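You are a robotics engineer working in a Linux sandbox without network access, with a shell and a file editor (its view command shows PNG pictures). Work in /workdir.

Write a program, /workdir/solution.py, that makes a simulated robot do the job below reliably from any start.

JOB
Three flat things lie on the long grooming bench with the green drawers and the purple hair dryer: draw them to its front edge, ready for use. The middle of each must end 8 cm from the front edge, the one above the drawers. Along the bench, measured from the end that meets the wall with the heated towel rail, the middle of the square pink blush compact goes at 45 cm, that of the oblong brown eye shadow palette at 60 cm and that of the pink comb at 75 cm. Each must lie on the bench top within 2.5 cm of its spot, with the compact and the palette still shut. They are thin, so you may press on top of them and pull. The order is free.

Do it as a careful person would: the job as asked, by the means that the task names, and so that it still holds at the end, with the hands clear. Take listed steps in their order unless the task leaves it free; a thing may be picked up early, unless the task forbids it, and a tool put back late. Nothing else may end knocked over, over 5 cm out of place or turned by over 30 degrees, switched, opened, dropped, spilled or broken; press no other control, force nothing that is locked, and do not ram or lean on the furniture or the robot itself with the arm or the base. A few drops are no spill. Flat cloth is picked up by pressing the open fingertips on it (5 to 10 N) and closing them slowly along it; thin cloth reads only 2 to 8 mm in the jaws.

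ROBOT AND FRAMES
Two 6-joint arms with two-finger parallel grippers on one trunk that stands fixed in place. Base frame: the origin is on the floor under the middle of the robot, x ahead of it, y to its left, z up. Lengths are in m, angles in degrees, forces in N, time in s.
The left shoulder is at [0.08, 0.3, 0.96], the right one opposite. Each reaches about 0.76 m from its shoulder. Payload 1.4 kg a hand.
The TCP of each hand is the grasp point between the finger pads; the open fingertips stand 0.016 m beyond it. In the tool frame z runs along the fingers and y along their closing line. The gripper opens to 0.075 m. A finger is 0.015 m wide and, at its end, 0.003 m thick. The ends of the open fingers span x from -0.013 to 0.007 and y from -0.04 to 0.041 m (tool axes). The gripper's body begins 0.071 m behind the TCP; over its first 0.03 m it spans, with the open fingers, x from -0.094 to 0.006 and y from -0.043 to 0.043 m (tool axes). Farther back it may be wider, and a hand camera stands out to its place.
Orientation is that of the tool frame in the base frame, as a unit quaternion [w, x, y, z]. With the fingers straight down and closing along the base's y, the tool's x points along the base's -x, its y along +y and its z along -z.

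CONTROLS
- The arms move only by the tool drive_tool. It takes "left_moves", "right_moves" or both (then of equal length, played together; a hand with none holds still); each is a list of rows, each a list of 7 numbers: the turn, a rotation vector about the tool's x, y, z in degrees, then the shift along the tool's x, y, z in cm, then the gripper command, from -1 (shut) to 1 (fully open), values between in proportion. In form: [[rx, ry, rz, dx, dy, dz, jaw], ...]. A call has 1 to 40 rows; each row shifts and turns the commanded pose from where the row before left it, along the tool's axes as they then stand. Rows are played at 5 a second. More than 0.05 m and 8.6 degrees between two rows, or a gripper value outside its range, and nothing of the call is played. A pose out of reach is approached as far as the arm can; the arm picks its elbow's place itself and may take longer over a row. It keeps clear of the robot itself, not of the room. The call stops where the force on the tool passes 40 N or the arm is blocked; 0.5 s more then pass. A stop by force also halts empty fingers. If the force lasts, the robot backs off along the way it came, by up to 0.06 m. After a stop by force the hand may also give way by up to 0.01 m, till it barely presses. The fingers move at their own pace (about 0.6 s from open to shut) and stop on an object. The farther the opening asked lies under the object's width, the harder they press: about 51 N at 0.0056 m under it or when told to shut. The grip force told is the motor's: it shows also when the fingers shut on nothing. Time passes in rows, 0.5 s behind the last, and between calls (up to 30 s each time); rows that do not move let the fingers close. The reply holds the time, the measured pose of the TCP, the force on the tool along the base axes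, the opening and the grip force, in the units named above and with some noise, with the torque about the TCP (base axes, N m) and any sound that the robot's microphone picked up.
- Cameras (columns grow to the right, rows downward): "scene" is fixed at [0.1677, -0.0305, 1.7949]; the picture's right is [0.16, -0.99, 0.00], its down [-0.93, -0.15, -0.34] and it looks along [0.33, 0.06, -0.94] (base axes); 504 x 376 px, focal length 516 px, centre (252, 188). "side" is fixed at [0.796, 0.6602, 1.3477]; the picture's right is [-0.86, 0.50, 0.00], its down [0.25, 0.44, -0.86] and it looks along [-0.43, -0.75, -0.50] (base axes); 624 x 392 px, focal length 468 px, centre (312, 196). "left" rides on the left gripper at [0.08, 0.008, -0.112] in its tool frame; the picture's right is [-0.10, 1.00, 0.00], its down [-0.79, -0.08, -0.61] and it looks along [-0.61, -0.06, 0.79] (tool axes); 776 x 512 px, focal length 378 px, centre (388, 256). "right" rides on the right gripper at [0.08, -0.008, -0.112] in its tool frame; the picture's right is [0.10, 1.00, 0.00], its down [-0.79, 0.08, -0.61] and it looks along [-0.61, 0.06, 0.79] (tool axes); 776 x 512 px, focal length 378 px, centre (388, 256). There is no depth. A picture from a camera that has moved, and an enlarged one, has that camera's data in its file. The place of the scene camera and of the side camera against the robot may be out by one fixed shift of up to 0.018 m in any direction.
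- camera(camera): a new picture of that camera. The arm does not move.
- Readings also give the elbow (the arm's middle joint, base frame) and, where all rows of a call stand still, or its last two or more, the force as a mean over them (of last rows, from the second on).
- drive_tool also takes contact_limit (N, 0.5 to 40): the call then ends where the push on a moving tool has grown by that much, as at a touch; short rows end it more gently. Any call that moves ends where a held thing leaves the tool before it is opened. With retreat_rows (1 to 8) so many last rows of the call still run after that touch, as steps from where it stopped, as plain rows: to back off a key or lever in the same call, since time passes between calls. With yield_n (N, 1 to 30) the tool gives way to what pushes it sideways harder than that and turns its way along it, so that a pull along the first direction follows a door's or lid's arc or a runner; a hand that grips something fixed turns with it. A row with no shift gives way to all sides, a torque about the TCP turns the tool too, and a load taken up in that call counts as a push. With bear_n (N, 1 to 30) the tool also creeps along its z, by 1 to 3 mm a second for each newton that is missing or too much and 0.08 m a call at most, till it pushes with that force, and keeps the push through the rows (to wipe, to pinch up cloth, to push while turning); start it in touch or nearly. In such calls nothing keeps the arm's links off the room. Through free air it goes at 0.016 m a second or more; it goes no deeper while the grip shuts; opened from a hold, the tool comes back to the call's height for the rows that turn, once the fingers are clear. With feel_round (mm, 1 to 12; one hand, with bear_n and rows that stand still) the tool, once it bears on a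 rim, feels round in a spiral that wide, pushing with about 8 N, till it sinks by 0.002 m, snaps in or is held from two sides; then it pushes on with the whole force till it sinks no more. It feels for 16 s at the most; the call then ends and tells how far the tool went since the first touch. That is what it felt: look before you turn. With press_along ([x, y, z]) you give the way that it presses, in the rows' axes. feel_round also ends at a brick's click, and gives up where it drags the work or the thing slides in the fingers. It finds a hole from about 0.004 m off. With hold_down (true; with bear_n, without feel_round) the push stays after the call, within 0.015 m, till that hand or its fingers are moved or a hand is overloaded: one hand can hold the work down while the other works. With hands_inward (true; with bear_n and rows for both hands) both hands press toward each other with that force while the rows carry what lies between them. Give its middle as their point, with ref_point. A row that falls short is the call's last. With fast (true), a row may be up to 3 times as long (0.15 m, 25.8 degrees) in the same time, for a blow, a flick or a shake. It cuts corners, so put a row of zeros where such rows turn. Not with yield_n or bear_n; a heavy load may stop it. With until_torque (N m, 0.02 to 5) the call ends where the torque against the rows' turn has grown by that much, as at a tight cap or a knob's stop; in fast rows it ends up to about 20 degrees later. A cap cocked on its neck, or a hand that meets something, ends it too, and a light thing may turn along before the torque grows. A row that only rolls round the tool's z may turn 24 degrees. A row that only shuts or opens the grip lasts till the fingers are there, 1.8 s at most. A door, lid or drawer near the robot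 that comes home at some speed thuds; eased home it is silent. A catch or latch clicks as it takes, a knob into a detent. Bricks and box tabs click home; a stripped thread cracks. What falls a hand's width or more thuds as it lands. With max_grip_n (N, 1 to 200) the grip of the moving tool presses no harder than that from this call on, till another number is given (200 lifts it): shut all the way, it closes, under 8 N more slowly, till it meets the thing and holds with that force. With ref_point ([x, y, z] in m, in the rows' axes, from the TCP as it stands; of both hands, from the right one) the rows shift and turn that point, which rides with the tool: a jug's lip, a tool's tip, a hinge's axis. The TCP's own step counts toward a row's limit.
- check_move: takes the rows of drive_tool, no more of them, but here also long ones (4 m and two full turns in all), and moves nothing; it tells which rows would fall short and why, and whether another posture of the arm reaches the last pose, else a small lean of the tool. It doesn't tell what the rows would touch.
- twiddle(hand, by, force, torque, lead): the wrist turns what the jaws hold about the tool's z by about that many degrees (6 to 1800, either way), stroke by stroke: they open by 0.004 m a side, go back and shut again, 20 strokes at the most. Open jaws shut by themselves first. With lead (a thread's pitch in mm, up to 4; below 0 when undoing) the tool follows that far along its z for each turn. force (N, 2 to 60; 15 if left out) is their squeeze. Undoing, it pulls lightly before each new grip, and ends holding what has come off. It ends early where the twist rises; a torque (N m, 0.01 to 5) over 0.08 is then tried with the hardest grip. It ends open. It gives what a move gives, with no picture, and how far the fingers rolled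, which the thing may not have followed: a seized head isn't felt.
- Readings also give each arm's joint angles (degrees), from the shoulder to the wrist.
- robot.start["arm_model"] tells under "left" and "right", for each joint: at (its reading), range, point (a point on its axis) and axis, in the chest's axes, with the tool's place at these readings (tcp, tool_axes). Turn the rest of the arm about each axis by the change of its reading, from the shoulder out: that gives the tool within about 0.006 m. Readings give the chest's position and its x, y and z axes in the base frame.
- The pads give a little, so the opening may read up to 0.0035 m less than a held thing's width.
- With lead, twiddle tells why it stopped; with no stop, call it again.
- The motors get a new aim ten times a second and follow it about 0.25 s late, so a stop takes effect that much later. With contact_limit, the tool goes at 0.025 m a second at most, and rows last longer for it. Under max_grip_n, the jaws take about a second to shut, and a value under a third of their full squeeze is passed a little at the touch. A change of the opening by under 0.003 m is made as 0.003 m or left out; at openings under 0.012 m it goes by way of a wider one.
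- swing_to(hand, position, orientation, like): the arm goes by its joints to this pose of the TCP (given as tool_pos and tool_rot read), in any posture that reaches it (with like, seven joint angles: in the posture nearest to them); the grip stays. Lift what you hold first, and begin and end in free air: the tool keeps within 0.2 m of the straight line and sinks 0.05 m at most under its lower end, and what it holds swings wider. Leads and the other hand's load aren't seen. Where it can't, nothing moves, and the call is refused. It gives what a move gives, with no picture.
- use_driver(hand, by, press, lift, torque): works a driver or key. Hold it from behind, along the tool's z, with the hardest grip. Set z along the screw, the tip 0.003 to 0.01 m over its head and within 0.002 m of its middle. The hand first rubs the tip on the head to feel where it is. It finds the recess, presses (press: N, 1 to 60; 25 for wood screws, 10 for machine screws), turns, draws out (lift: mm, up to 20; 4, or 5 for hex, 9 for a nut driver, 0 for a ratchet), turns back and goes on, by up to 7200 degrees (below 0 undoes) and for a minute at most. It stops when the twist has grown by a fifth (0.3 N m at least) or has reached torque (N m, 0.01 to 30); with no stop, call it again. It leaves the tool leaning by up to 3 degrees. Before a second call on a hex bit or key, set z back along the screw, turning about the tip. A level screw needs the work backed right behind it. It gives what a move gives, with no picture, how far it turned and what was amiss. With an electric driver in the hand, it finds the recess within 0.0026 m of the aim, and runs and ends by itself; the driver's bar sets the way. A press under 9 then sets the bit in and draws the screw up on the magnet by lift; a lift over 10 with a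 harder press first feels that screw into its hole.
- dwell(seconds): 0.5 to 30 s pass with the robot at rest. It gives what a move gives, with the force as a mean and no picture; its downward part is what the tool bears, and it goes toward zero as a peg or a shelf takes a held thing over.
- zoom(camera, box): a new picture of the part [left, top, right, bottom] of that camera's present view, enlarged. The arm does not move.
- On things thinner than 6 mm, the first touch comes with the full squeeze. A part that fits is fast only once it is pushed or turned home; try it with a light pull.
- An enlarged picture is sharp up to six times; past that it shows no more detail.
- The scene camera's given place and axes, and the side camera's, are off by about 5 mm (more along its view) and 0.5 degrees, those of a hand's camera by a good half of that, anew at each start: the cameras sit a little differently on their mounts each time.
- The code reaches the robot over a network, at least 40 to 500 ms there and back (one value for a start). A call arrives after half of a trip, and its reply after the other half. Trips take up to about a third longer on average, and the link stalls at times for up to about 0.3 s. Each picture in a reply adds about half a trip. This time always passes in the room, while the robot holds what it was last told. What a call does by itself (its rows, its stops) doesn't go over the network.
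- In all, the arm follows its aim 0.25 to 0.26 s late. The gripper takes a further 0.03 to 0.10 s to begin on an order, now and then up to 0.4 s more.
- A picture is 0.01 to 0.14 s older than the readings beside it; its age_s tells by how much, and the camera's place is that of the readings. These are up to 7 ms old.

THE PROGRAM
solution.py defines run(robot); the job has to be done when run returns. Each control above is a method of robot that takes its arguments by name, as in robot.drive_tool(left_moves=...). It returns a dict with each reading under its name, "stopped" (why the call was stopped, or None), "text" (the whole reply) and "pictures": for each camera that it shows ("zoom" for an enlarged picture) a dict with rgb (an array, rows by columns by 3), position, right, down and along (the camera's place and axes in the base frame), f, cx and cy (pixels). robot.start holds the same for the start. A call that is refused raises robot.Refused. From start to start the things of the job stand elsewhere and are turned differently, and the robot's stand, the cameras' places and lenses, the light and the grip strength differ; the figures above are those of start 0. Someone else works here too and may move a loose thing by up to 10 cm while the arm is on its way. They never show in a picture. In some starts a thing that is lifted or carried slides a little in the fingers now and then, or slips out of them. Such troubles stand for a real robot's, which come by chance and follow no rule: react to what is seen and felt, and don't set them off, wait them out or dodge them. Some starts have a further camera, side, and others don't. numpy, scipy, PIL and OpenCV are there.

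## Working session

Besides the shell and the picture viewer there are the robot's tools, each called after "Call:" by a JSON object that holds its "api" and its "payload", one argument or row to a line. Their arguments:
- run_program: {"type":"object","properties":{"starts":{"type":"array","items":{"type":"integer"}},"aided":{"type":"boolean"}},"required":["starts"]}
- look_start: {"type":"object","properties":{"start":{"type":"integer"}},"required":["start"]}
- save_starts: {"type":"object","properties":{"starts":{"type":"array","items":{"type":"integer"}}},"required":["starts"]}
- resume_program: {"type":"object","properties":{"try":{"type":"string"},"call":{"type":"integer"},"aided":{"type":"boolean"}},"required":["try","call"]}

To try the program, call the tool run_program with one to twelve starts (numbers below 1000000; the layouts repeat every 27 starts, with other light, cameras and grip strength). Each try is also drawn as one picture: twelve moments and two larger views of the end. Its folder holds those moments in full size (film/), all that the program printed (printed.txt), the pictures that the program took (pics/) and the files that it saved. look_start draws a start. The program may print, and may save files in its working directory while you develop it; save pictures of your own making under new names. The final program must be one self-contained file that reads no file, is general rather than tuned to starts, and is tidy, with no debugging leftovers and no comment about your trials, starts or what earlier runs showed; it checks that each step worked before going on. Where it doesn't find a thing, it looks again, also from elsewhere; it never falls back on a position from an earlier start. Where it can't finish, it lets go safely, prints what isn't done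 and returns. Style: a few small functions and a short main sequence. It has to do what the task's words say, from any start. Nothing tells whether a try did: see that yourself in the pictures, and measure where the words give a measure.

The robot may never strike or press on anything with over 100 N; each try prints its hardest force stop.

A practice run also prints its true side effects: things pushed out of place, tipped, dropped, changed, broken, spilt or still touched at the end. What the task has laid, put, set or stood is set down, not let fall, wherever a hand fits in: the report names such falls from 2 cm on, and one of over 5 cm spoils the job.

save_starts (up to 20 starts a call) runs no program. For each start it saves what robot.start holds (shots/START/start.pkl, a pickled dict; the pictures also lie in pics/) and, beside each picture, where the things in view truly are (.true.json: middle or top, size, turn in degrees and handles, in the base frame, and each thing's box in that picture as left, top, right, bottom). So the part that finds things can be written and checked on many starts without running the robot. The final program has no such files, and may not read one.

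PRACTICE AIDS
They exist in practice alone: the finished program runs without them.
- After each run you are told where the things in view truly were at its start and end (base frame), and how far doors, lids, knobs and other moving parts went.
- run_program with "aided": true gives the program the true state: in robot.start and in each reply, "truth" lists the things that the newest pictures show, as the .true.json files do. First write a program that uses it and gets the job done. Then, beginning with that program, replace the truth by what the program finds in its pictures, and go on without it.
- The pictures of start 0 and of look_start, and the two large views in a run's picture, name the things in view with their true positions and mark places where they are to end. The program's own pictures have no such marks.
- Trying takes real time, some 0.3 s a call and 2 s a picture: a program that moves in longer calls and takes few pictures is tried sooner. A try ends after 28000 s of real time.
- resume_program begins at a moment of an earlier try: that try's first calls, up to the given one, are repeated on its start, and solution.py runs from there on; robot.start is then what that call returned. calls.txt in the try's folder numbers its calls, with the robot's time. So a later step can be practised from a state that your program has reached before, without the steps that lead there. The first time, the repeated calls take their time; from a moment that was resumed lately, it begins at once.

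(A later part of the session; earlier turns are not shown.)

```bash
cd /workdir && wc solution.py && cat solution.py
```

```text
  516  3021 24772 solution.py
"""Draw the compact, the palette and the comb to their spots at the grooming bench's front edge.

All pictures are tied to one map of the bench top by its speckled pattern, which corrects the
cameras' and the hands' poses. The front edge and the wall end are measured on that map. Each
thing is then pressed with the shut fingertips and slid to its spot under the hand's camera.
"""
import itertools
from collections import namedtuple

import cv2
import numpy as np
from scipy.optimize import least_squares, minimize
from scipy.spatial.distance import cdist
from scipy.spatial.transform import Rotation

Thing = namedtuple("Thing", "name colour length width height from_wall")
THINGS = (Thing("blush compact", "pink", 0.066, 0.066, 0.017, 0.45),
          Thing("eye shadow palette", "brown", 0.125, 0.066, 0.015, 0.60),
          Thing("comb", "pink", 0.160, 0.031, 0.004, 0.75))
FROM_EDGE = 0.08
ALLOWED, GOOD, EXACT = 0.025, 0.011, 0.004      # distances from a spot: the job's, left alone, aimed for
BENCH_Z = 0.88

# The map's grid: rows go along the base's x, columns along its y.
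CELL = 0.001
ORIGIN = np.array([0.25, -0.88])
XS, YS = ORIGIN[0] + CELL * np.arange(560), ORIGIN[1] + CELL * np.arange(1480)
GRID = np.stack(np.meshgrid(XS, YS, indexing="ij"), -1)

TIP = np.array([-0.003, 0.0, 0.016])            # middle of the shut fingers' end, in the tool frame
WRIST = np.array([-0.046, 0.0, -0.24])          # the wrist joint, in the tool frame
SPAN = 0.495                                    # from shoulder to wrist, with the elbow still bent
PRESS_N = 3
HOVER = 0.04
UP = np.array([0.0, 0.0, 1.0])

# Where the hands look from: side, fingertip position and (heading, lean, roll).
LOOKOUTS = (("left", (0.29, 0.30, 1.085), (0, 22, 0)), ("left", (0.33, 0.18, 1.085), (-10, 22, 0)),
            ("right", (0.33, -0.18, 1.085), (10, 22, 0)), ("right", (0.32, -0.31, 1.085), (-14, 22, 0)),
            ("right", (0.40, -0.32, 1.065), (0, 20, 35)))
MORE_LOOKOUTS = (("left", (0.40, 0.36, 1.07), (0, 20, -25)), ("left", (0.40, 0.12, 1.06), (-25, 22, 0)),
                 ("right", (0.40, -0.12, 1.06), (25, 22, 0)), ("right", (0.44, -0.34, 1.08), (-5, 24, 55)))


class Trouble(Exception):
    """A step did not work as planned."""


# ---------------------------------------------------------------- pictures and the map

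class View:
    """A picture with its camera's pose, which is corrected by a shift and a turn about a pivot."""

    def __init__(self, picture, tip=None):
        self.rgb, self.f = picture["rgb"], picture["f"]
        self.centre = np.array([picture["cx"], picture["cy"]])
        self.told = np.array(picture["position"]), np.array([picture[k] for k in ("right", "down", "along")])
        self.pivot = self.told[0] if tip is None else tip
        self.doubt = np.repeat([0.011, np.radians(0.5)] if tip is None else [0.005, np.radians(4)], 3)
        self.marks = None
        self.correct(np.zeros(6))

    def correct(self, error):
        self.error = np.array(error)
        turn = Rotation.from_rotvec(self.error[3:]).as_matrix()
        self.position = self.pivot + self.error[:3] + turn @ (self.told[0] - self.pivot)
        self.axes = self.told[1] @ turn.T
        return self

    def project(self, places, height=0.0):
        points = np.concatenate([places, np.full_like(places[..., :1], BENCH_Z + height)], -1)
        seen = (points - self.position) @ self.axes.T
        return seen[..., :2] / np.maximum(seen[..., 2:], 1e-3) * self.f + self.centre

    def cast(self, pixels):
        rays = np.c_[(pixels - self.centre) / self.f, np.ones(len(pixels))] @ self.axes
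        return (self.position + rays * (BENCH_Z - self.position[2]) / rays[:, 2:])[:, :2]

    def plan(self, height=0.0):
        """Brightness, redness and blueness on the map's grid, as logarithms against the bench top's."""
        rgb = cv2.remap(self.rgb, (self.project(GRID, height) - 0.5).astype(np.float32), None, cv2.INTER_LINEAR)
        logs = np.log(rgb.astype(np.float32) + 4)
        strip = logs[(XS > 0.38) & (XS < 0.62)][::3, ::3].reshape(-1, 3)
        white = np.median(strip[strip[:, 1] >= np.percentile(strip[:, 1], 99.5) - 0.3], 0)
        red, green, blue = np.moveaxis(logs - white, -1, 0)
        shown = rgb.any(2)
        return np.where(shown, green, -9), blur(red - green, 1) * shown, blur(blue - green, 1) * shown


def blur(image, cells):
    return cv2.GaussianBlur(image.astype(np.float32), (0, 0), cells)


def morph(image, operation, cells):
    disc = cv2.getStructuringElement(cv2.MORPH_ELLIPSE, (cells, cells))
    return cv2.morphologyEx(image.astype(np.float32), operation, disc)


def is_bare(light, red, blue):
    return (light > -0.6) & (np.abs(red) < 0.07) & (np.abs(blue) < 0.12)


def speckle(light, mask):
    """The fine pattern of a plan within a mask, from -1 to 1."""
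    fine, coarse = (blur(light * mask, cells) / (blur(mask, cells) + 1e-6) for cells in (1.2, 6))
    return np.clip((fine - coarse) * mask / 0.1, -1, 1)


def landmarks(view):
    """Pixels and descriptors of the bench top's speckles."""
    plan = view.plan()
    bare = morph(morph(is_bare(*plan), cv2.MORPH_CLOSE, 5), cv2.MORPH_ERODE, 5)
    image = (128 + 127 * speckle(plan[0], bare)).astype(np.uint8)
    points, codes = cv2.SIFT_create(contrastThreshold=0.02).detectAndCompute(image, bare.astype(np.uint8))
    return view.project(ORIGIN + CELL * np.reshape([p.pt[::-1] for p in points], (-1, 2))), codes


def link(a, b, least=12):
    """The two views with their pixels that show the same speckles, or None."""
    (pixels_a, codes_a), (pixels_b, codes_b) = a.marks, b.marks
    if min(len(pixels_a), len(pixels_b)) < least:
        return None
    on_a, on_b = a.cast(pixels_a), b.cast(pixels_b)
    matches = cv2.BFMatcher().knnMatch(codes_a, codes_b, 2, mask=(cdist(on_a, on_b) < 0.15).astype(np.uint8))
    pairs = [(m[0].queryIdx, m[0].trainIdx) for m in matches if len(m) == 2 and m[0].distance < 0.8 * m[1].distance]
    if len(pairs) < least:
        return None
    i, j = np.transpose(pairs)
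    good = cv2.findHomography(on_a[i], on_b[j], cv2.RANSAC, 0.0015)[1].ravel() > 0
    return (a, b, pixels_a[i[good]], pixels_b[j[good]]) if len(set(j[good])) >= least else None


def register(views, fixed=()):
    """Correct the views' poses until they agree with each other and with the fixed ones."""
    for view in views:
        view.marks = landmarks(view)
    pairs = [*itertools.combinations(views, 2), *itertools.product(views, fixed)]
    links = [found for found in itertools.starmap(link, pairs) if found]

    def misfit(errors):
        doubts = [view.correct(error).error / view.doubt for view, error in zip(views, errors.reshape(-1, 6))]
        return np.concatenate(doubts + [(a.project(b.cast(in_b)) - in_a).ravel() for a, b, in_a, in_b in links])

    if not all(any(view in found[:2] for found in links) for view in views):
        raise Trouble("a picture does not match the bench top's pattern")
    misfit(least_squares(misfit, np.concatenate([view.error for view in views]), x_scale=0.01, loss="soft_l1").x)


def scene_view(robot):
    """The scene camera's picture at twice its usual sharpness, from four enlargements."""
    height, width = np.array(robot.start["pictures"]["scene"]["rgb"].shape[:2]) // 2
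    tiles = [[robot.zoom(camera="scene", box=[int(v) for v in (x, y, x + width, y + height)])["pictures"]["zoom"]
              for x in (0, width)] for y in (0, height)]
    return View(dict(tiles[0][0], rgb=np.vstack([np.hstack([tile["rgb"] for tile in row]) for row in tiles])))


# ---------------------------------------------------------------- the bench

def agreement(plans, axis):
    """Per cell: how the views' patterns agree across an axis, how they would at best, and if two show it."""
    masks = [morph((light > -1) & (np.abs(red) < 0.15), cv2.MORPH_ERODE, 3) for light, red, _ in plans]
    slopes = np.array([np.gradient(speckle(plan[0], mask), axis=1 - axis) for plan, mask in zip(plans, masks)])
    slopes = np.clip(slopes, -0.2, 0.2) * masks
    power = (slopes ** 2).sum(0)
    return np.array([slopes.sum(0) ** 2 - power, (sum(masks) - 1) * power, sum(plan[0] > -9 for plan in plans) > 1])


def pattern_end(band):
    """Going toward the first row of a band, the row where the views stop sharing a pattern; else None."""
    shared, best, shown = band.mean(2)
    likeness = shared / (best + 1e-4)
    gain = np.where(shown > 0.3, likeness - np.percentile(likeness, 90) / 2, 0)
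    end = int(np.cumsum(gain).argmin())
    clear = end > 15 and shown[end - 15] > 0.3 and likeness[end:end + 30].mean() > 0.25
    return end if clear else None


class Bench:
    """The front corner at the wall and the bench's axes, measured on registered views."""

    def __init__(self, views):
        self.views = views
        plans = [view.plan() for view in views]
        ahead = agreement(plans, 0)[:, XS < 0.52]
        ends = [(y, pattern_end(ahead[:, :, np.abs(YS - y) < 0.07])) for y in np.arange(-0.4, 0.41, 0.1)]
        edge = np.array([(y, XS[end]) for y, end in ends if end])
        if len(edge) < 4:
            raise Trouble("the bench's front edge is not seen")
        slope = np.median([(a[1] - b[1]) / (a[0] - b[0]) for a, b in itertools.combinations(edge, 2)])
        front = np.median(edge[:, 1] - slope * edge[:, 0])
        self.along, self.inward = np.array([[slope, 1], [1, -slope]]) / np.hypot(slope, 1)
        band = np.abs(XS - (front - 0.6 * slope + 0.1)) < 0.085
        end = pattern_end(agreement(plans, 1)[:, band][:, :, YS < -0.2].transpose(0, 2, 1))
        if end is None:
            raise Trouble("the bench's end at the wall is not seen")
        self.corner = np.array([front + slope * YS[end], YS[end]]) - 0.1 * self.inward[1] * self.along
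        self.region = ((GRID - self.corner) @ self.inward > -0.03) & ((GRID - self.corner) @ self.along > 0)

    def spot(self, thing):
        return self.corner + thing.from_wall * self.along + FROM_EDGE * self.inward

    def miss(self, thing, pose):
        return np.linalg.norm(pose[:2] - self.spot(thing))


# ---------------------------------------------------------------- the things; a pose is (x, y, yaw)

def corners(thing, pose, margin=0.0):
    c, s = np.cos(pose[2]), np.sin(pose[2])
    half = np.array([thing.length, thing.width]) / 2 + margin
    return pose[:2] + np.array([[1, 1], [1, -1], [-1, -1], [-1, 1]]) * half @ np.array([[c, s], [-s, c]])


def depth_inside(thing, pose, point):
    """How far a point lies within the thing's outline (below zero: outside)."""
    return cv2.pointPolygonTest(corners(thing, pose).astype(np.float32), tuple(map(float, point[:2])), True)


def hull_mask(points):
    mask = np.zeros(GRID.shape[:2], np.uint8)
    cells = (points - ORIGIN)[:, ::-1] / CELL
    return cv2.fillConvexPoly(mask, cv2.convexHull((cells * 16).astype(np.int32)), 1, shift=4).view(bool)


def likeness_of_colour(thing, light, red, blue):
    if thing.colour == "pink":
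        like = np.clip((red - 0.06) / 0.08, 0, 1) * (blue > 0) * (light > -0.9)
    else:
        like = np.clip((red - 0.08) / 0.1, 0, 1) * (blue < -0.4 * red) * (light < -0.2)
    return morph(like, cv2.MORPH_CLOSE, 9)


def rough_pose(thing, colour, evidence):
    """Score and pose of the best place where the thing's outline is full of its colour and its rim is not."""
    colour, evidence = (cv2.resize(a, None, fx=0.25, fy=0.25, interpolation=cv2.INTER_AREA) for a in (colour, evidence))
    x, y = np.mgrid[-28:29, -28:29] * 4 * CELL
    guesses = []
    for yaw in np.radians(np.arange(0, 180, 6)):
        c, s = np.cos(yaw), np.sin(yaw)
        out = np.maximum(np.abs(x * c + y * s) - thing.length / 2, np.abs(y * c - x * s) - thing.width / 2)
        inside, rim = (mask / mask.sum() for mask in (out < 0, (out > 0.008) & (out < 0.022)))
        score = cv2.filter2D(evidence, -1, inside) - 1.5 * cv2.filter2D(colour, -1, rim)
        cell = np.unravel_index(score.argmax(), score.shape)
        guesses.append((score[cell], *(ORIGIN + (4 * np.array(cell) + 1.5) * CELL), yaw))
    return max(guesses)


def locate(view, thing, region, least=0.45):
    """The thing's pose in a view, or None; what the fingers hide counts neither for nor against."""
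    plan = view.plan(thing.height)
    colour = likeness_of_colour(thing, *plan) * region
    evidence = blur(colour - (1 - colour) * is_bare(*plan), 1)
    score, *guess = rough_pose(thing, colour, evidence)
    parallax = thing.height / (view.position[2] - BENCH_Z)

    def misfit(pose):
        top = corners(thing, pose)
        return -evidence[hull_mask(np.vstack([top, top + parallax * (view.position[:2] - top)]))].sum()

    print("      locate", thing.name, round(score, 2))  # DEV
    if score < least:
        return None
    simplex = guess + np.vstack([np.zeros(3), np.diag([0.006, 0.006, 0.08])])
    return minimize(misfit, guess, method="Nelder-Mead", options=dict(initial_simplex=simplex, xatol=2e-4, fatol=2)).x


def plan_route(bench, scene, poses, thing):
    """Cost and waypoints of the way to the thing's spot that keeps clearest of everything else."""
    pose, spot = poses[thing], bench.spot(thing)
    light, red, blue = scene.plan()
    taken = ((np.abs(red) > 0.12) | (np.abs(blue) > 0.18)) & (light > -2.5) & bench.region
    for other in poses:
        taken |= hull_mask(corners(other, poses[other]))
    taken &= ~hull_mask(corners(thing, pose, 0.008))

    def cost(route):
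        stops = [pose[:2], *route]
        legs = [np.vstack([corners(thing, np.append(stop, pose[2]), 0.015) for stop in leg])
                for leg in zip(stops, stops[1:])]
        swept = np.any([hull_mask(leg) for leg in legs], 0)
        return 200 * CELL ** 2 * (swept & taken).sum() + np.linalg.norm(np.diff(stops, axis=0), axis=1).sum()

    across = (pose[:2] - spot) @ bench.along
    detours = [[spot + side * bench.along + depth * bench.inward, spot]
               for side in np.linspace(0, across, 5) for depth in (0, 0.03, 0.06, 0.09, 0.13)]
    route = min([[spot], *detours], key=lambda route: cost(route) + 0.01 * len(route))
    return cost(route) - np.linalg.norm(pose[:2] - spot), route


# ---------------------------------------------------------------- the arms

def tool_axes(heading, lean, roll):
    """Fingers down, leaning outward along a heading, then rolled about their own axis."""
    return Rotation.from_euler("ZYZ", [heading, 180 - lean, roll], degrees=True).as_matrix()


class Arm:
    """One arm: where its fingertip is told to be (aim), is read to be (tip), and that reading's error."""

    def __init__(self, robot, side):
        self.robot, self.side = robot, side
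        self.sign = 1 if side == "left" else -1
        self.base = np.array([0.06, 0.3 * self.sign])
        self.error, self.heading, self.pressing = np.zeros(6), 0.0, False
        self.read(robot.start)
        self.aim, self.aim_axes = self.tip, self.axes

    def read(self, reply):
        w, x, y, z = reply[self.side + "_tool_rot"]
        self.axes = Rotation.from_quat([x, y, z, w]).as_matrix()
        self.tip = reply[self.side + "_tool_pos"] + self.axes @ TIP

    def on_map(self):
        return self.tip + self.error[:3]

    def distance(self, point):
        return np.linalg.norm(point[:2] - self.base)

    def move(self, aim, axes, step=0.03, rows=1, **options):
        """Go straight to a pose of the fingertip, with the fingers shut."""
        shift = (aim - axes @ TIP) - (self.aim - self.aim_axes @ TIP)
        turn = Rotation.from_matrix(self.aim_axes.T @ axes).as_rotvec(degrees=True)
        rows = int(np.ceil(max(rows, np.linalg.norm(shift) / step, np.linalg.norm(turn) / 7)))
        frames = self.aim_axes @ Rotation.from_rotvec(np.outer(np.arange(rows), turn / rows), degrees=True).as_matrix()
        moves = [np.r_[turn / rows, 100 * shift @ frame / rows, -1].tolist() for frame in frames]
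        reply = self.robot.drive_tool(**{self.side + "_moves": moves}, **options)
        self.read(reply)
        self.aim, self.aim_axes = np.array(aim), axes
        print("     ", self.side, f"t={reply['t']:.0f}", "tip", (self.on_map() * 1000).round(), "lag", ((self.tip - aim) * 1000).round(), "lean", round(np.degrees(np.arccos(-axes[2, 2]))), round(np.degrees(np.arccos(-(Rotation.from_rotvec(self.error[3:]).as_matrix() @ self.axes)[2, 2]))), "F", reply[self.side + "_force"], "q4", reply[self.side + "_joint angles"][3], bool(options))  # DEV
        if reply["stopped"]:
            self.aim, self.aim_axes = self.tip, self.axes
            raise Trouble(f"the {self.side} arm was stopped: {reply['stopped']}")

    def working_axes(self, aim):
        """As upright as the reach allows, for the fingertips grip only then; the camera is at the side."""
        for lean in np.arange(12, 46, 0.5):
            axes = tool_axes(self.heading, lean, 90 * self.sign)
            wrist = aim + axes @ (WRIST - TIP)
            if np.hypot(self.distance(wrist) - 0.02, wrist[2] - 0.96) < SPAN:
                return axes
        raise Trouble("the place is out of reach")

    def go(self, point, step=0.03):
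        """Move the fingertip through the air to a point of the map."""
        aim = point - self.error[:3]
        self.move(aim, self.working_axes(aim), step)

    def nudge(self, shift, step=0.01):
        self.move(self.aim + shift, self.working_axes(self.aim + shift), step)

    def bear(self, shift, rows=2):
        """Shift the fingertip sideways while it presses straight down."""
        self.pressing = True
        aim = self.aim + np.append(shift, 0)
        self.move(aim, self.working_axes(aim), 0.007, rows, bear_n=PRESS_N, press_along=(-UP @ self.aim_axes).tolist())

    def lift(self):
        """Raise the fingertip; after pressing, first let the arm's spring go slack where it stands."""
        if self.pressing:
            self.pressing = False
            self.aim = np.append(self.aim[:2], self.tip[2] - 0.03)
            self.move(self.tip, self.axes, rows=3)
        aim = self.aim + HOVER * UP
        self.move(aim, self.aim_axes, 0.015)
        self.aim = np.append(self.aim[:2], self.tip[2])

    def park(self):
        if self.tip[2] < BENCH_Z + 0.08:
            self.move(np.array([self.aim[0] - 0.02, self.aim[1], BENCH_Z + 0.11]), self.aim_axes)
        self.move(np.array([0.22, 0.3 * self.sign, 1.04]), tool_axes(0, 15, 0))

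    def picture(self):
        return View(self.robot.camera(camera=self.side)["pictures"][self.side], self.tip).correct(self.error)

    def look(self, bench):
        """A picture that is tied to the map; it also tells where the fingertip truly is."""
        view = self.picture()
        register([view], bench.views)
        self.error = view.error
        return view


# ---------------------------------------------------------------- the job

def tour(arms, lookouts):
    """Bring the hands to their lookouts in turn and yield the arm that stands at each."""
    for side, group in itertools.groupby(lookouts, key=lambda lookout: lookout[0]):
        for _, point, angles in group:
            arms[side].move(np.array(point), tool_axes(*angles))
            yield arms[side]
        arms[side].park()


def survey(robot, arms):
    """Map the bench top and measure its edges, with further pictures where the first do not do."""
    views = []
    for lookouts in (LOOKOUTS, MORE_LOOKOUTS):
        views += [arm.picture() for arm in tour(arms, lookouts)]
        scene = scene_view(robot)
        try:
            register([*views, scene])
            return Bench([*views, scene])
        except Trouble as trouble:
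            print("Survey:", trouble)
    raise Trouble("the bench could not be measured")


def find_things(robot, arms, bench):
    """The scene camera's view and the poses of the things; the hands look for those that it misses."""
    scene = View(robot.camera(camera="scene")["pictures"]["scene"]).correct(bench.views[-1].error)
    poses = {thing: locate(scene, thing, bench.region, 0.7) for thing in THINGS}
    for lookout in (*LOOKOUTS[:3], *MORE_LOOKOUTS[:3]):
        missing = [thing for thing in THINGS if poses[thing] is None]
        for arm in tour(arms, [lookout] if missing else []):
            view = arm.look(bench)
            poses.update({thing: locate(view, thing, bench.region, 0.6) for thing in missing})
    return scene, {thing: pose for thing, pose in poses.items() if pose is not None}


def sight(arm, bench, thing):
    pose = locate(arm.look(bench), thing, bench.region)
    if pose is None:
        raise Trouble(f"the {thing.name} is not under the hand")
    print("    sight", thing.name, (pose[:2] * 1000).round(), round(np.degrees(pose[2])), "miss", round(1000 * bench.miss(thing, pose)), "tip", (arm.on_map() * 1000).round(), "err", (arm.error[:3] * 1000).round(), np.degrees(arm.error[3:]).round(1))  # DEV
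    return pose


def press_point(arm, thing, pose):
    """The middle of the thing's top, or where that is far off, a nearer point that is well on it."""
    toward = (arm.base - pose[:2]) / arm.distance(pose)
    points = pose[:2] + np.outer(np.linspace(0, np.clip(arm.distance(pose) - 0.55, 0, 0.03), 7), toward)
    points = [point for point in points if depth_inside(thing, pose, point) >= min(thing.width / 2 - 0.003, 0.019)]
    return np.append(points[-1], BENCH_Z + thing.height)


def press(arm, bench, thing, pose):
    """Put the fingertip on the thing, seen there at the last moment, and press."""
    point = press_point(arm, thing, pose)
    arm.heading = np.degrees(np.arctan2(*(point[:2] - arm.base)[::-1]))
    if arm.distance(arm.tip) < 0.3:
        arm.go(point + [-0.03, 0, 0.09])
    arm.go(point + HOVER * UP, 0.015)
    for height in (HOVER / 2, 0.008):
        seen = sight(arm, bench, thing)
        if np.linalg.norm(seen[:2] - pose[:2]) > 0.012:
            raise Trouble(f"the {thing.name} has moved")
        arm.nudge(press_point(arm, thing, seen) + height * UP - arm.on_map())
    arm.bear(np.zeros(2), rows=12)


def slide(arm, shift):
    """Move the pressing fingertip by a shift; it trails its aim, so go on until it is read to be there."""
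    target, level = arm.tip[:2] + shift, arm.tip[2]
    for _ in range(12):
        gap = target - arm.tip[:2]
        if np.linalg.norm(gap) < 0.003:
            return
        arm.bear(gap * min(1, 0.035 / np.linalg.norm(gap)))
        if arm.tip[2] < level - 0.011:
            raise Trouble("the fingertip slid off")


def draw(arm, bench, thing, pose, route):
    """Press on the thing, pull it along the route while watching it, and let go."""
    press(arm, bench, thing, pose)
    pose = sight(arm, bench, thing)
    for waypoint in route:
        for _ in range(4):
            if depth_inside(thing, pose, arm.on_map()) < 0.003:
                raise Trouble(f"the fingertip is not well on the {thing.name}")
            gap = waypoint - pose[:2]
            if np.linalg.norm(gap) < EXACT:
                break
            slide(arm, gap * min(1, 0.09 / np.linalg.norm(gap)))
            pose = sight(arm, bench, thing)
    arm.lift()


def draw_next(arms, bench, scene, poses, waiting):
    """Draw the thing that has the clearest way, with the arm that reaches it best."""
    routes = {thing: plan_route(bench, scene, poses, thing) for thing in waiting}
    thing = min(waiting, key=lambda thing: routes[thing][0])
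    arm = min(arms.values(), key=lambda arm: max(arm.distance(poses[thing]), arm.distance(bench.spot(thing))))
    print(f"Drawing the {thing.name} with the {arm.side} hand.")
    print("    routes", {t.name: (round(c, 3), np.round(r, 3).tolist()) for t, (c, r) in routes.items()})  # DEV
    try:
        draw(arm, bench, thing, poses[thing], routes[thing][1])
    except Trouble as trouble:
        print("Letting go:", trouble)
        arm.lift()
    arm.park()


def report(bench, poses):
    for thing in THINGS:
        if thing not in poses:
            print(f"NOT DONE: the {thing.name} was not found.")
        else:
            miss = bench.miss(thing, poses[thing])
            print(f"{'Done' if miss < ALLOWED else 'NOT DONE'}: the {thing.name} lies {100 * miss:.1f} cm from its spot.")


def run(robot):
    arms = {side: Arm(robot, side) for side in ("left", "right")}
    for arm in arms.values():
        arm.move(arm.aim + 0.1 * UP, arm.aim_axes)
    bench = survey(robot, arms)
    print("    corner", bench.corner.round(4), bench.along.round(4))  # DEV
    scene, poses = find_things(robot, arms, bench)
    for _ in range(12):
        waiting = [thing for thing in poses if bench.miss(thing, poses[thing]) > GOOD]
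        if not waiting:
            break
        draw_next(arms, bench, scene, poses, waiting)
        scene, poses = find_things(robot, arms, bench)
    report(bench, poses)
```

```bash
cd /workdir; ls; ls runs
```

```text
base.py
camerr.py
col.py
ev1.pkl
ev1.py
ev2.py
ev3.py
ev4.py
ev5.py
kin.py
m2.py
m3.py
mont.py
pics
reg1.py
runs
shots
solution.py
start0
tab.py
view
vis.py
003_start0
004_start0
005_start0
006_start0
007_start14
007_start16
007_start18
007_start20
007_start3
007_start31
007_start6
007_start8
008_start3
009_start14
009_start16
009_start18
009_start20
009_start31
009_start6
009_start8
```

Call:
{"api": "run_program", "payload": {
  "starts": [0]
}}

```text
start 0: the program ran to its end; ended at 130 s after 87 calls; force stops 0; side effects: none; picture: runs/010_start0/film.png
truly, at the start (base frame, m): blush compact middle [0.618, -0.067, 0.885], turned -121.0 degrees; brown eye shadow palette middle [0.583, 0.116, 0.884], turned -90.0 degrees; pink comb middle [0.575, 0.267, 0.882], turned -180.0 degrees; clips drawer middle [0.595, -0.281, 0.752], slid to 0.0 (shut 0.0, open 0.39); combs drawer middle [0.595, 0.328, 0.752], slid to 0.0 (shut 0.0, open 0.39); brown eye shadow palette lid middle [0.583, 0.116, 0.892], turned to -0.0 degrees (shut 0.0, open 125.0); outlet tester middle [0.49, -0.561, 0.999], turned -180.0 degrees; blush compact lid middle [0.618, -0.067, 0.894], turned to -0.0 degrees (shut 0.0, open 125.0); silver bangle middle [0.71, 0.28, 0.885], turned 180.0 degrees; rollers drawer middle [0.594, -0.281, 0.589], slid to 0.0 (shut 0.0, open 0.39); silver ring with a purple stone middle [0.701, 0.184, 0.887], turned -170.0 degrees; jewelry drawer middle [0.594, 0.328, 0.589], slid to 0.0 (shut 0.0, open 0.39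); blue washcloth middle [0.726, -0.266, 0.892], its own corners [[0.796, -0.201, 0.883], [0.787, -0.195, 0.888], [0.781, -0.189, 0.894], [0.794, -0.211, 0.899]], 28% lying open; ring dish middle [0.705, 0.17, 0.89], turned -180.0 degrees; hair dryer plug middle [0.62, -0.571, 0.992], turned -180.0 degrees; gold ring with a red stone middle [0.709, 0.156, 0.887], turned -10.0 degrees
truly, at the end (base frame, m): blush compact middle [0.481, -0.135, 0.885], turned -122.0 degrees; brown eye shadow palette middle [0.481, 0.013, 0.884], turned -90.0 degrees; pink comb middle [0.484, 0.162, 0.882], turned 179.0 degrees; blush compact lid middle [0.481, -0.135, 0.894], turned to -0.0 degrees (shut 0.0, open 125.0); outlet tester middle [0.49, -0.561, 0.999], turned -180.0 degrees; bench outlet reset button middle [0.482, -0.583, 1.021], slid to -0.0 (shut 0.0, open 0.003); bench outlet test button middle [0.499, -0.583, 1.021], slid to -0.0 (shut 0.0, open 0.003); brown eye shadow palette lid middle [0.481, 0.013, 0.892], turned to -0.0 degrees (shut 0.0, open 125.0)
truly, parts that move: clips drawer slides from 0 (shut) to 390 (open) mm: 0 at the start, 0 to 0 on the way, 0 at the end; combs drawer slides from 0 (shut) to 390 (open) mm: 0 at the start, 0 to 0 on the way, 0 at the end; brown eye shadow palette lid turns from 0 (shut) to 125 (open) degrees: -0 at the start, -0 to -0 on the way, -0 at the end; blush compact lid turns from 0 (shut) to 125 (open) degrees: -0 at the start, -0 to -0 on the way, -0 at the end; rollers drawer slides from 0 (shut) to 390 (open) mm: 0 at the start, 0 to 0 on the way, 0 at the end; jewelry drawer slides from 0 (shut) to 390 (open) mm: 0 at the start, 0 to 0 on the way, 0 at the end; hair dryer switch slides from 0 (shut) to 22 (open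) mm: 0 at the start, 0 to 0 on the way, 0 at the end; bench outlet reset button slides from 0 (shut) to 3 (open) mm: -0 at the start, -0 to -0 on the way, -0 at the end
e
      locate blush compact 0.98
      locate eye shadow palette 0.98
      locate comb 0.99
Drawing the comb with the left hand.
    routes {'comb': (np.float64(0.041), [[0.483, 0.17]])}
      left t=102 tip [543. 272. 984.] lag [-3. -1. 10.] lean 12 16 F [-10.4, 2.0, -4.6] q4 50.9 False
      left t=103 tip [573. 272. 934.] lag [-3. -0. 10.] lean 12 15 F [-6.4, 0.5, -1.5] q4 49.5 False
      locate comb 1.0
    sight comb [576. 273.] 0 miss 139 tip [574. 282. 934.] err [ 5. -0.  3.] [-1.4 -4.3 -2. ]
      left t=106 tip [580. 275. 910.] lag [ 0.  2. 15.] lean 12 17 F [0.3, -0.3, 2.8] q4 55.4 False
      locate comb 0.98
    sight comb [576. 273.] 0 miss 139 tip [581. 278. 910.] err [6. 2. 4.] [-1.4 -4.3 -1.8]
      left t=108 tip [577. 272. 886.] lag [ 1.  1. 10.] lean 12 17 F [4.8, -0.4, 2.4] q4 61.4 False
      left t=111 tip [582. 273. 881.] lag [6. 1. 4.] lean 12 18 F [4.3, -1.4, 5.1] q4 63.5 True
      locate comb 0.92
    sight comb [580. 274.] 0 miss 143 tip [582. 273. 881.] err [6. 2. 4.] [-1.3 -4.2 -1.8]
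      left t=114 tip [570. 253. 881.] lag [18.  7.  4.] lean 12 20 F [6.6, -0.7, 2.6] q4 72.3 True
      left t=115 tip [548. 228. 881.] lag [22.  6.  4.] lean 12 22 F [5.9, -0.7, 4.9] q4 80.1 True
      left t=117 tip [525. 207. 880.] lag [26.  5.  4.] lean 12 23 F [3.2, 1.5, 4.6] q4 87.5 True
      left t=118 tip [522. 205. 881.] lag [28.  3.  4.] lean 12 23 F [6.8, -0.2, 5.1] q4 88.9 True
      locate comb 0.94
    sight comb [526. 206.] 0 miss 57 tip [523. 201. 882.] err [ 7. -1.  5.] [-1.6 -4.  -1.7]
      left t=120 tip [498. 179. 882.] lag [30.  4.  4.] lean 12 23 F [4.9, -0.5, 5.6] q4 94.1 True
      left t=122 tip [480. 163. 883.] lag [30.  2.  4.] lean 12 23 F [5.3, -0.3, 5.5] q4 97.1 True
      locate comb 0.94
    sight comb [485. 168.] 0 miss 3 tip [479. 161. 882.] err [ 6. -4.  4.] [-2.  -3.7 -1.6]
      left t=124 tip [478. 163. 883.] lag [-1.  2.  1.] lean 19 23 F [-3.1, 1.7, -1.8] q4 96.8 False
      left t=126 tip [477. 163. 920.] lag [-2.  2. -1.] lean 19 22 F [4.3, -1.9, -1.5] q4 90.2 False
      left t=127 tip [460. 162. 994.] lag [1. 1. 0.] lean 19 22 F [4.2, -1.9, -0.7] q4 79.1 False
      left t=130 tip [ 228.  295. 1053.] lag [ 2. -0.  9.] lean 15 19 F [0.7, -1.3, 2.4] q4 103.8 False
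      locate blush compact 0.98
      locate eye shadow palette 0.98
      locate comb 1.0
Done: the blush compact lies 0.1 cm from its spot.
Done: the eye shadow palette lies 0.4 cm from its spot.
Done: the comb lies 0.4 cm from its spot.
```

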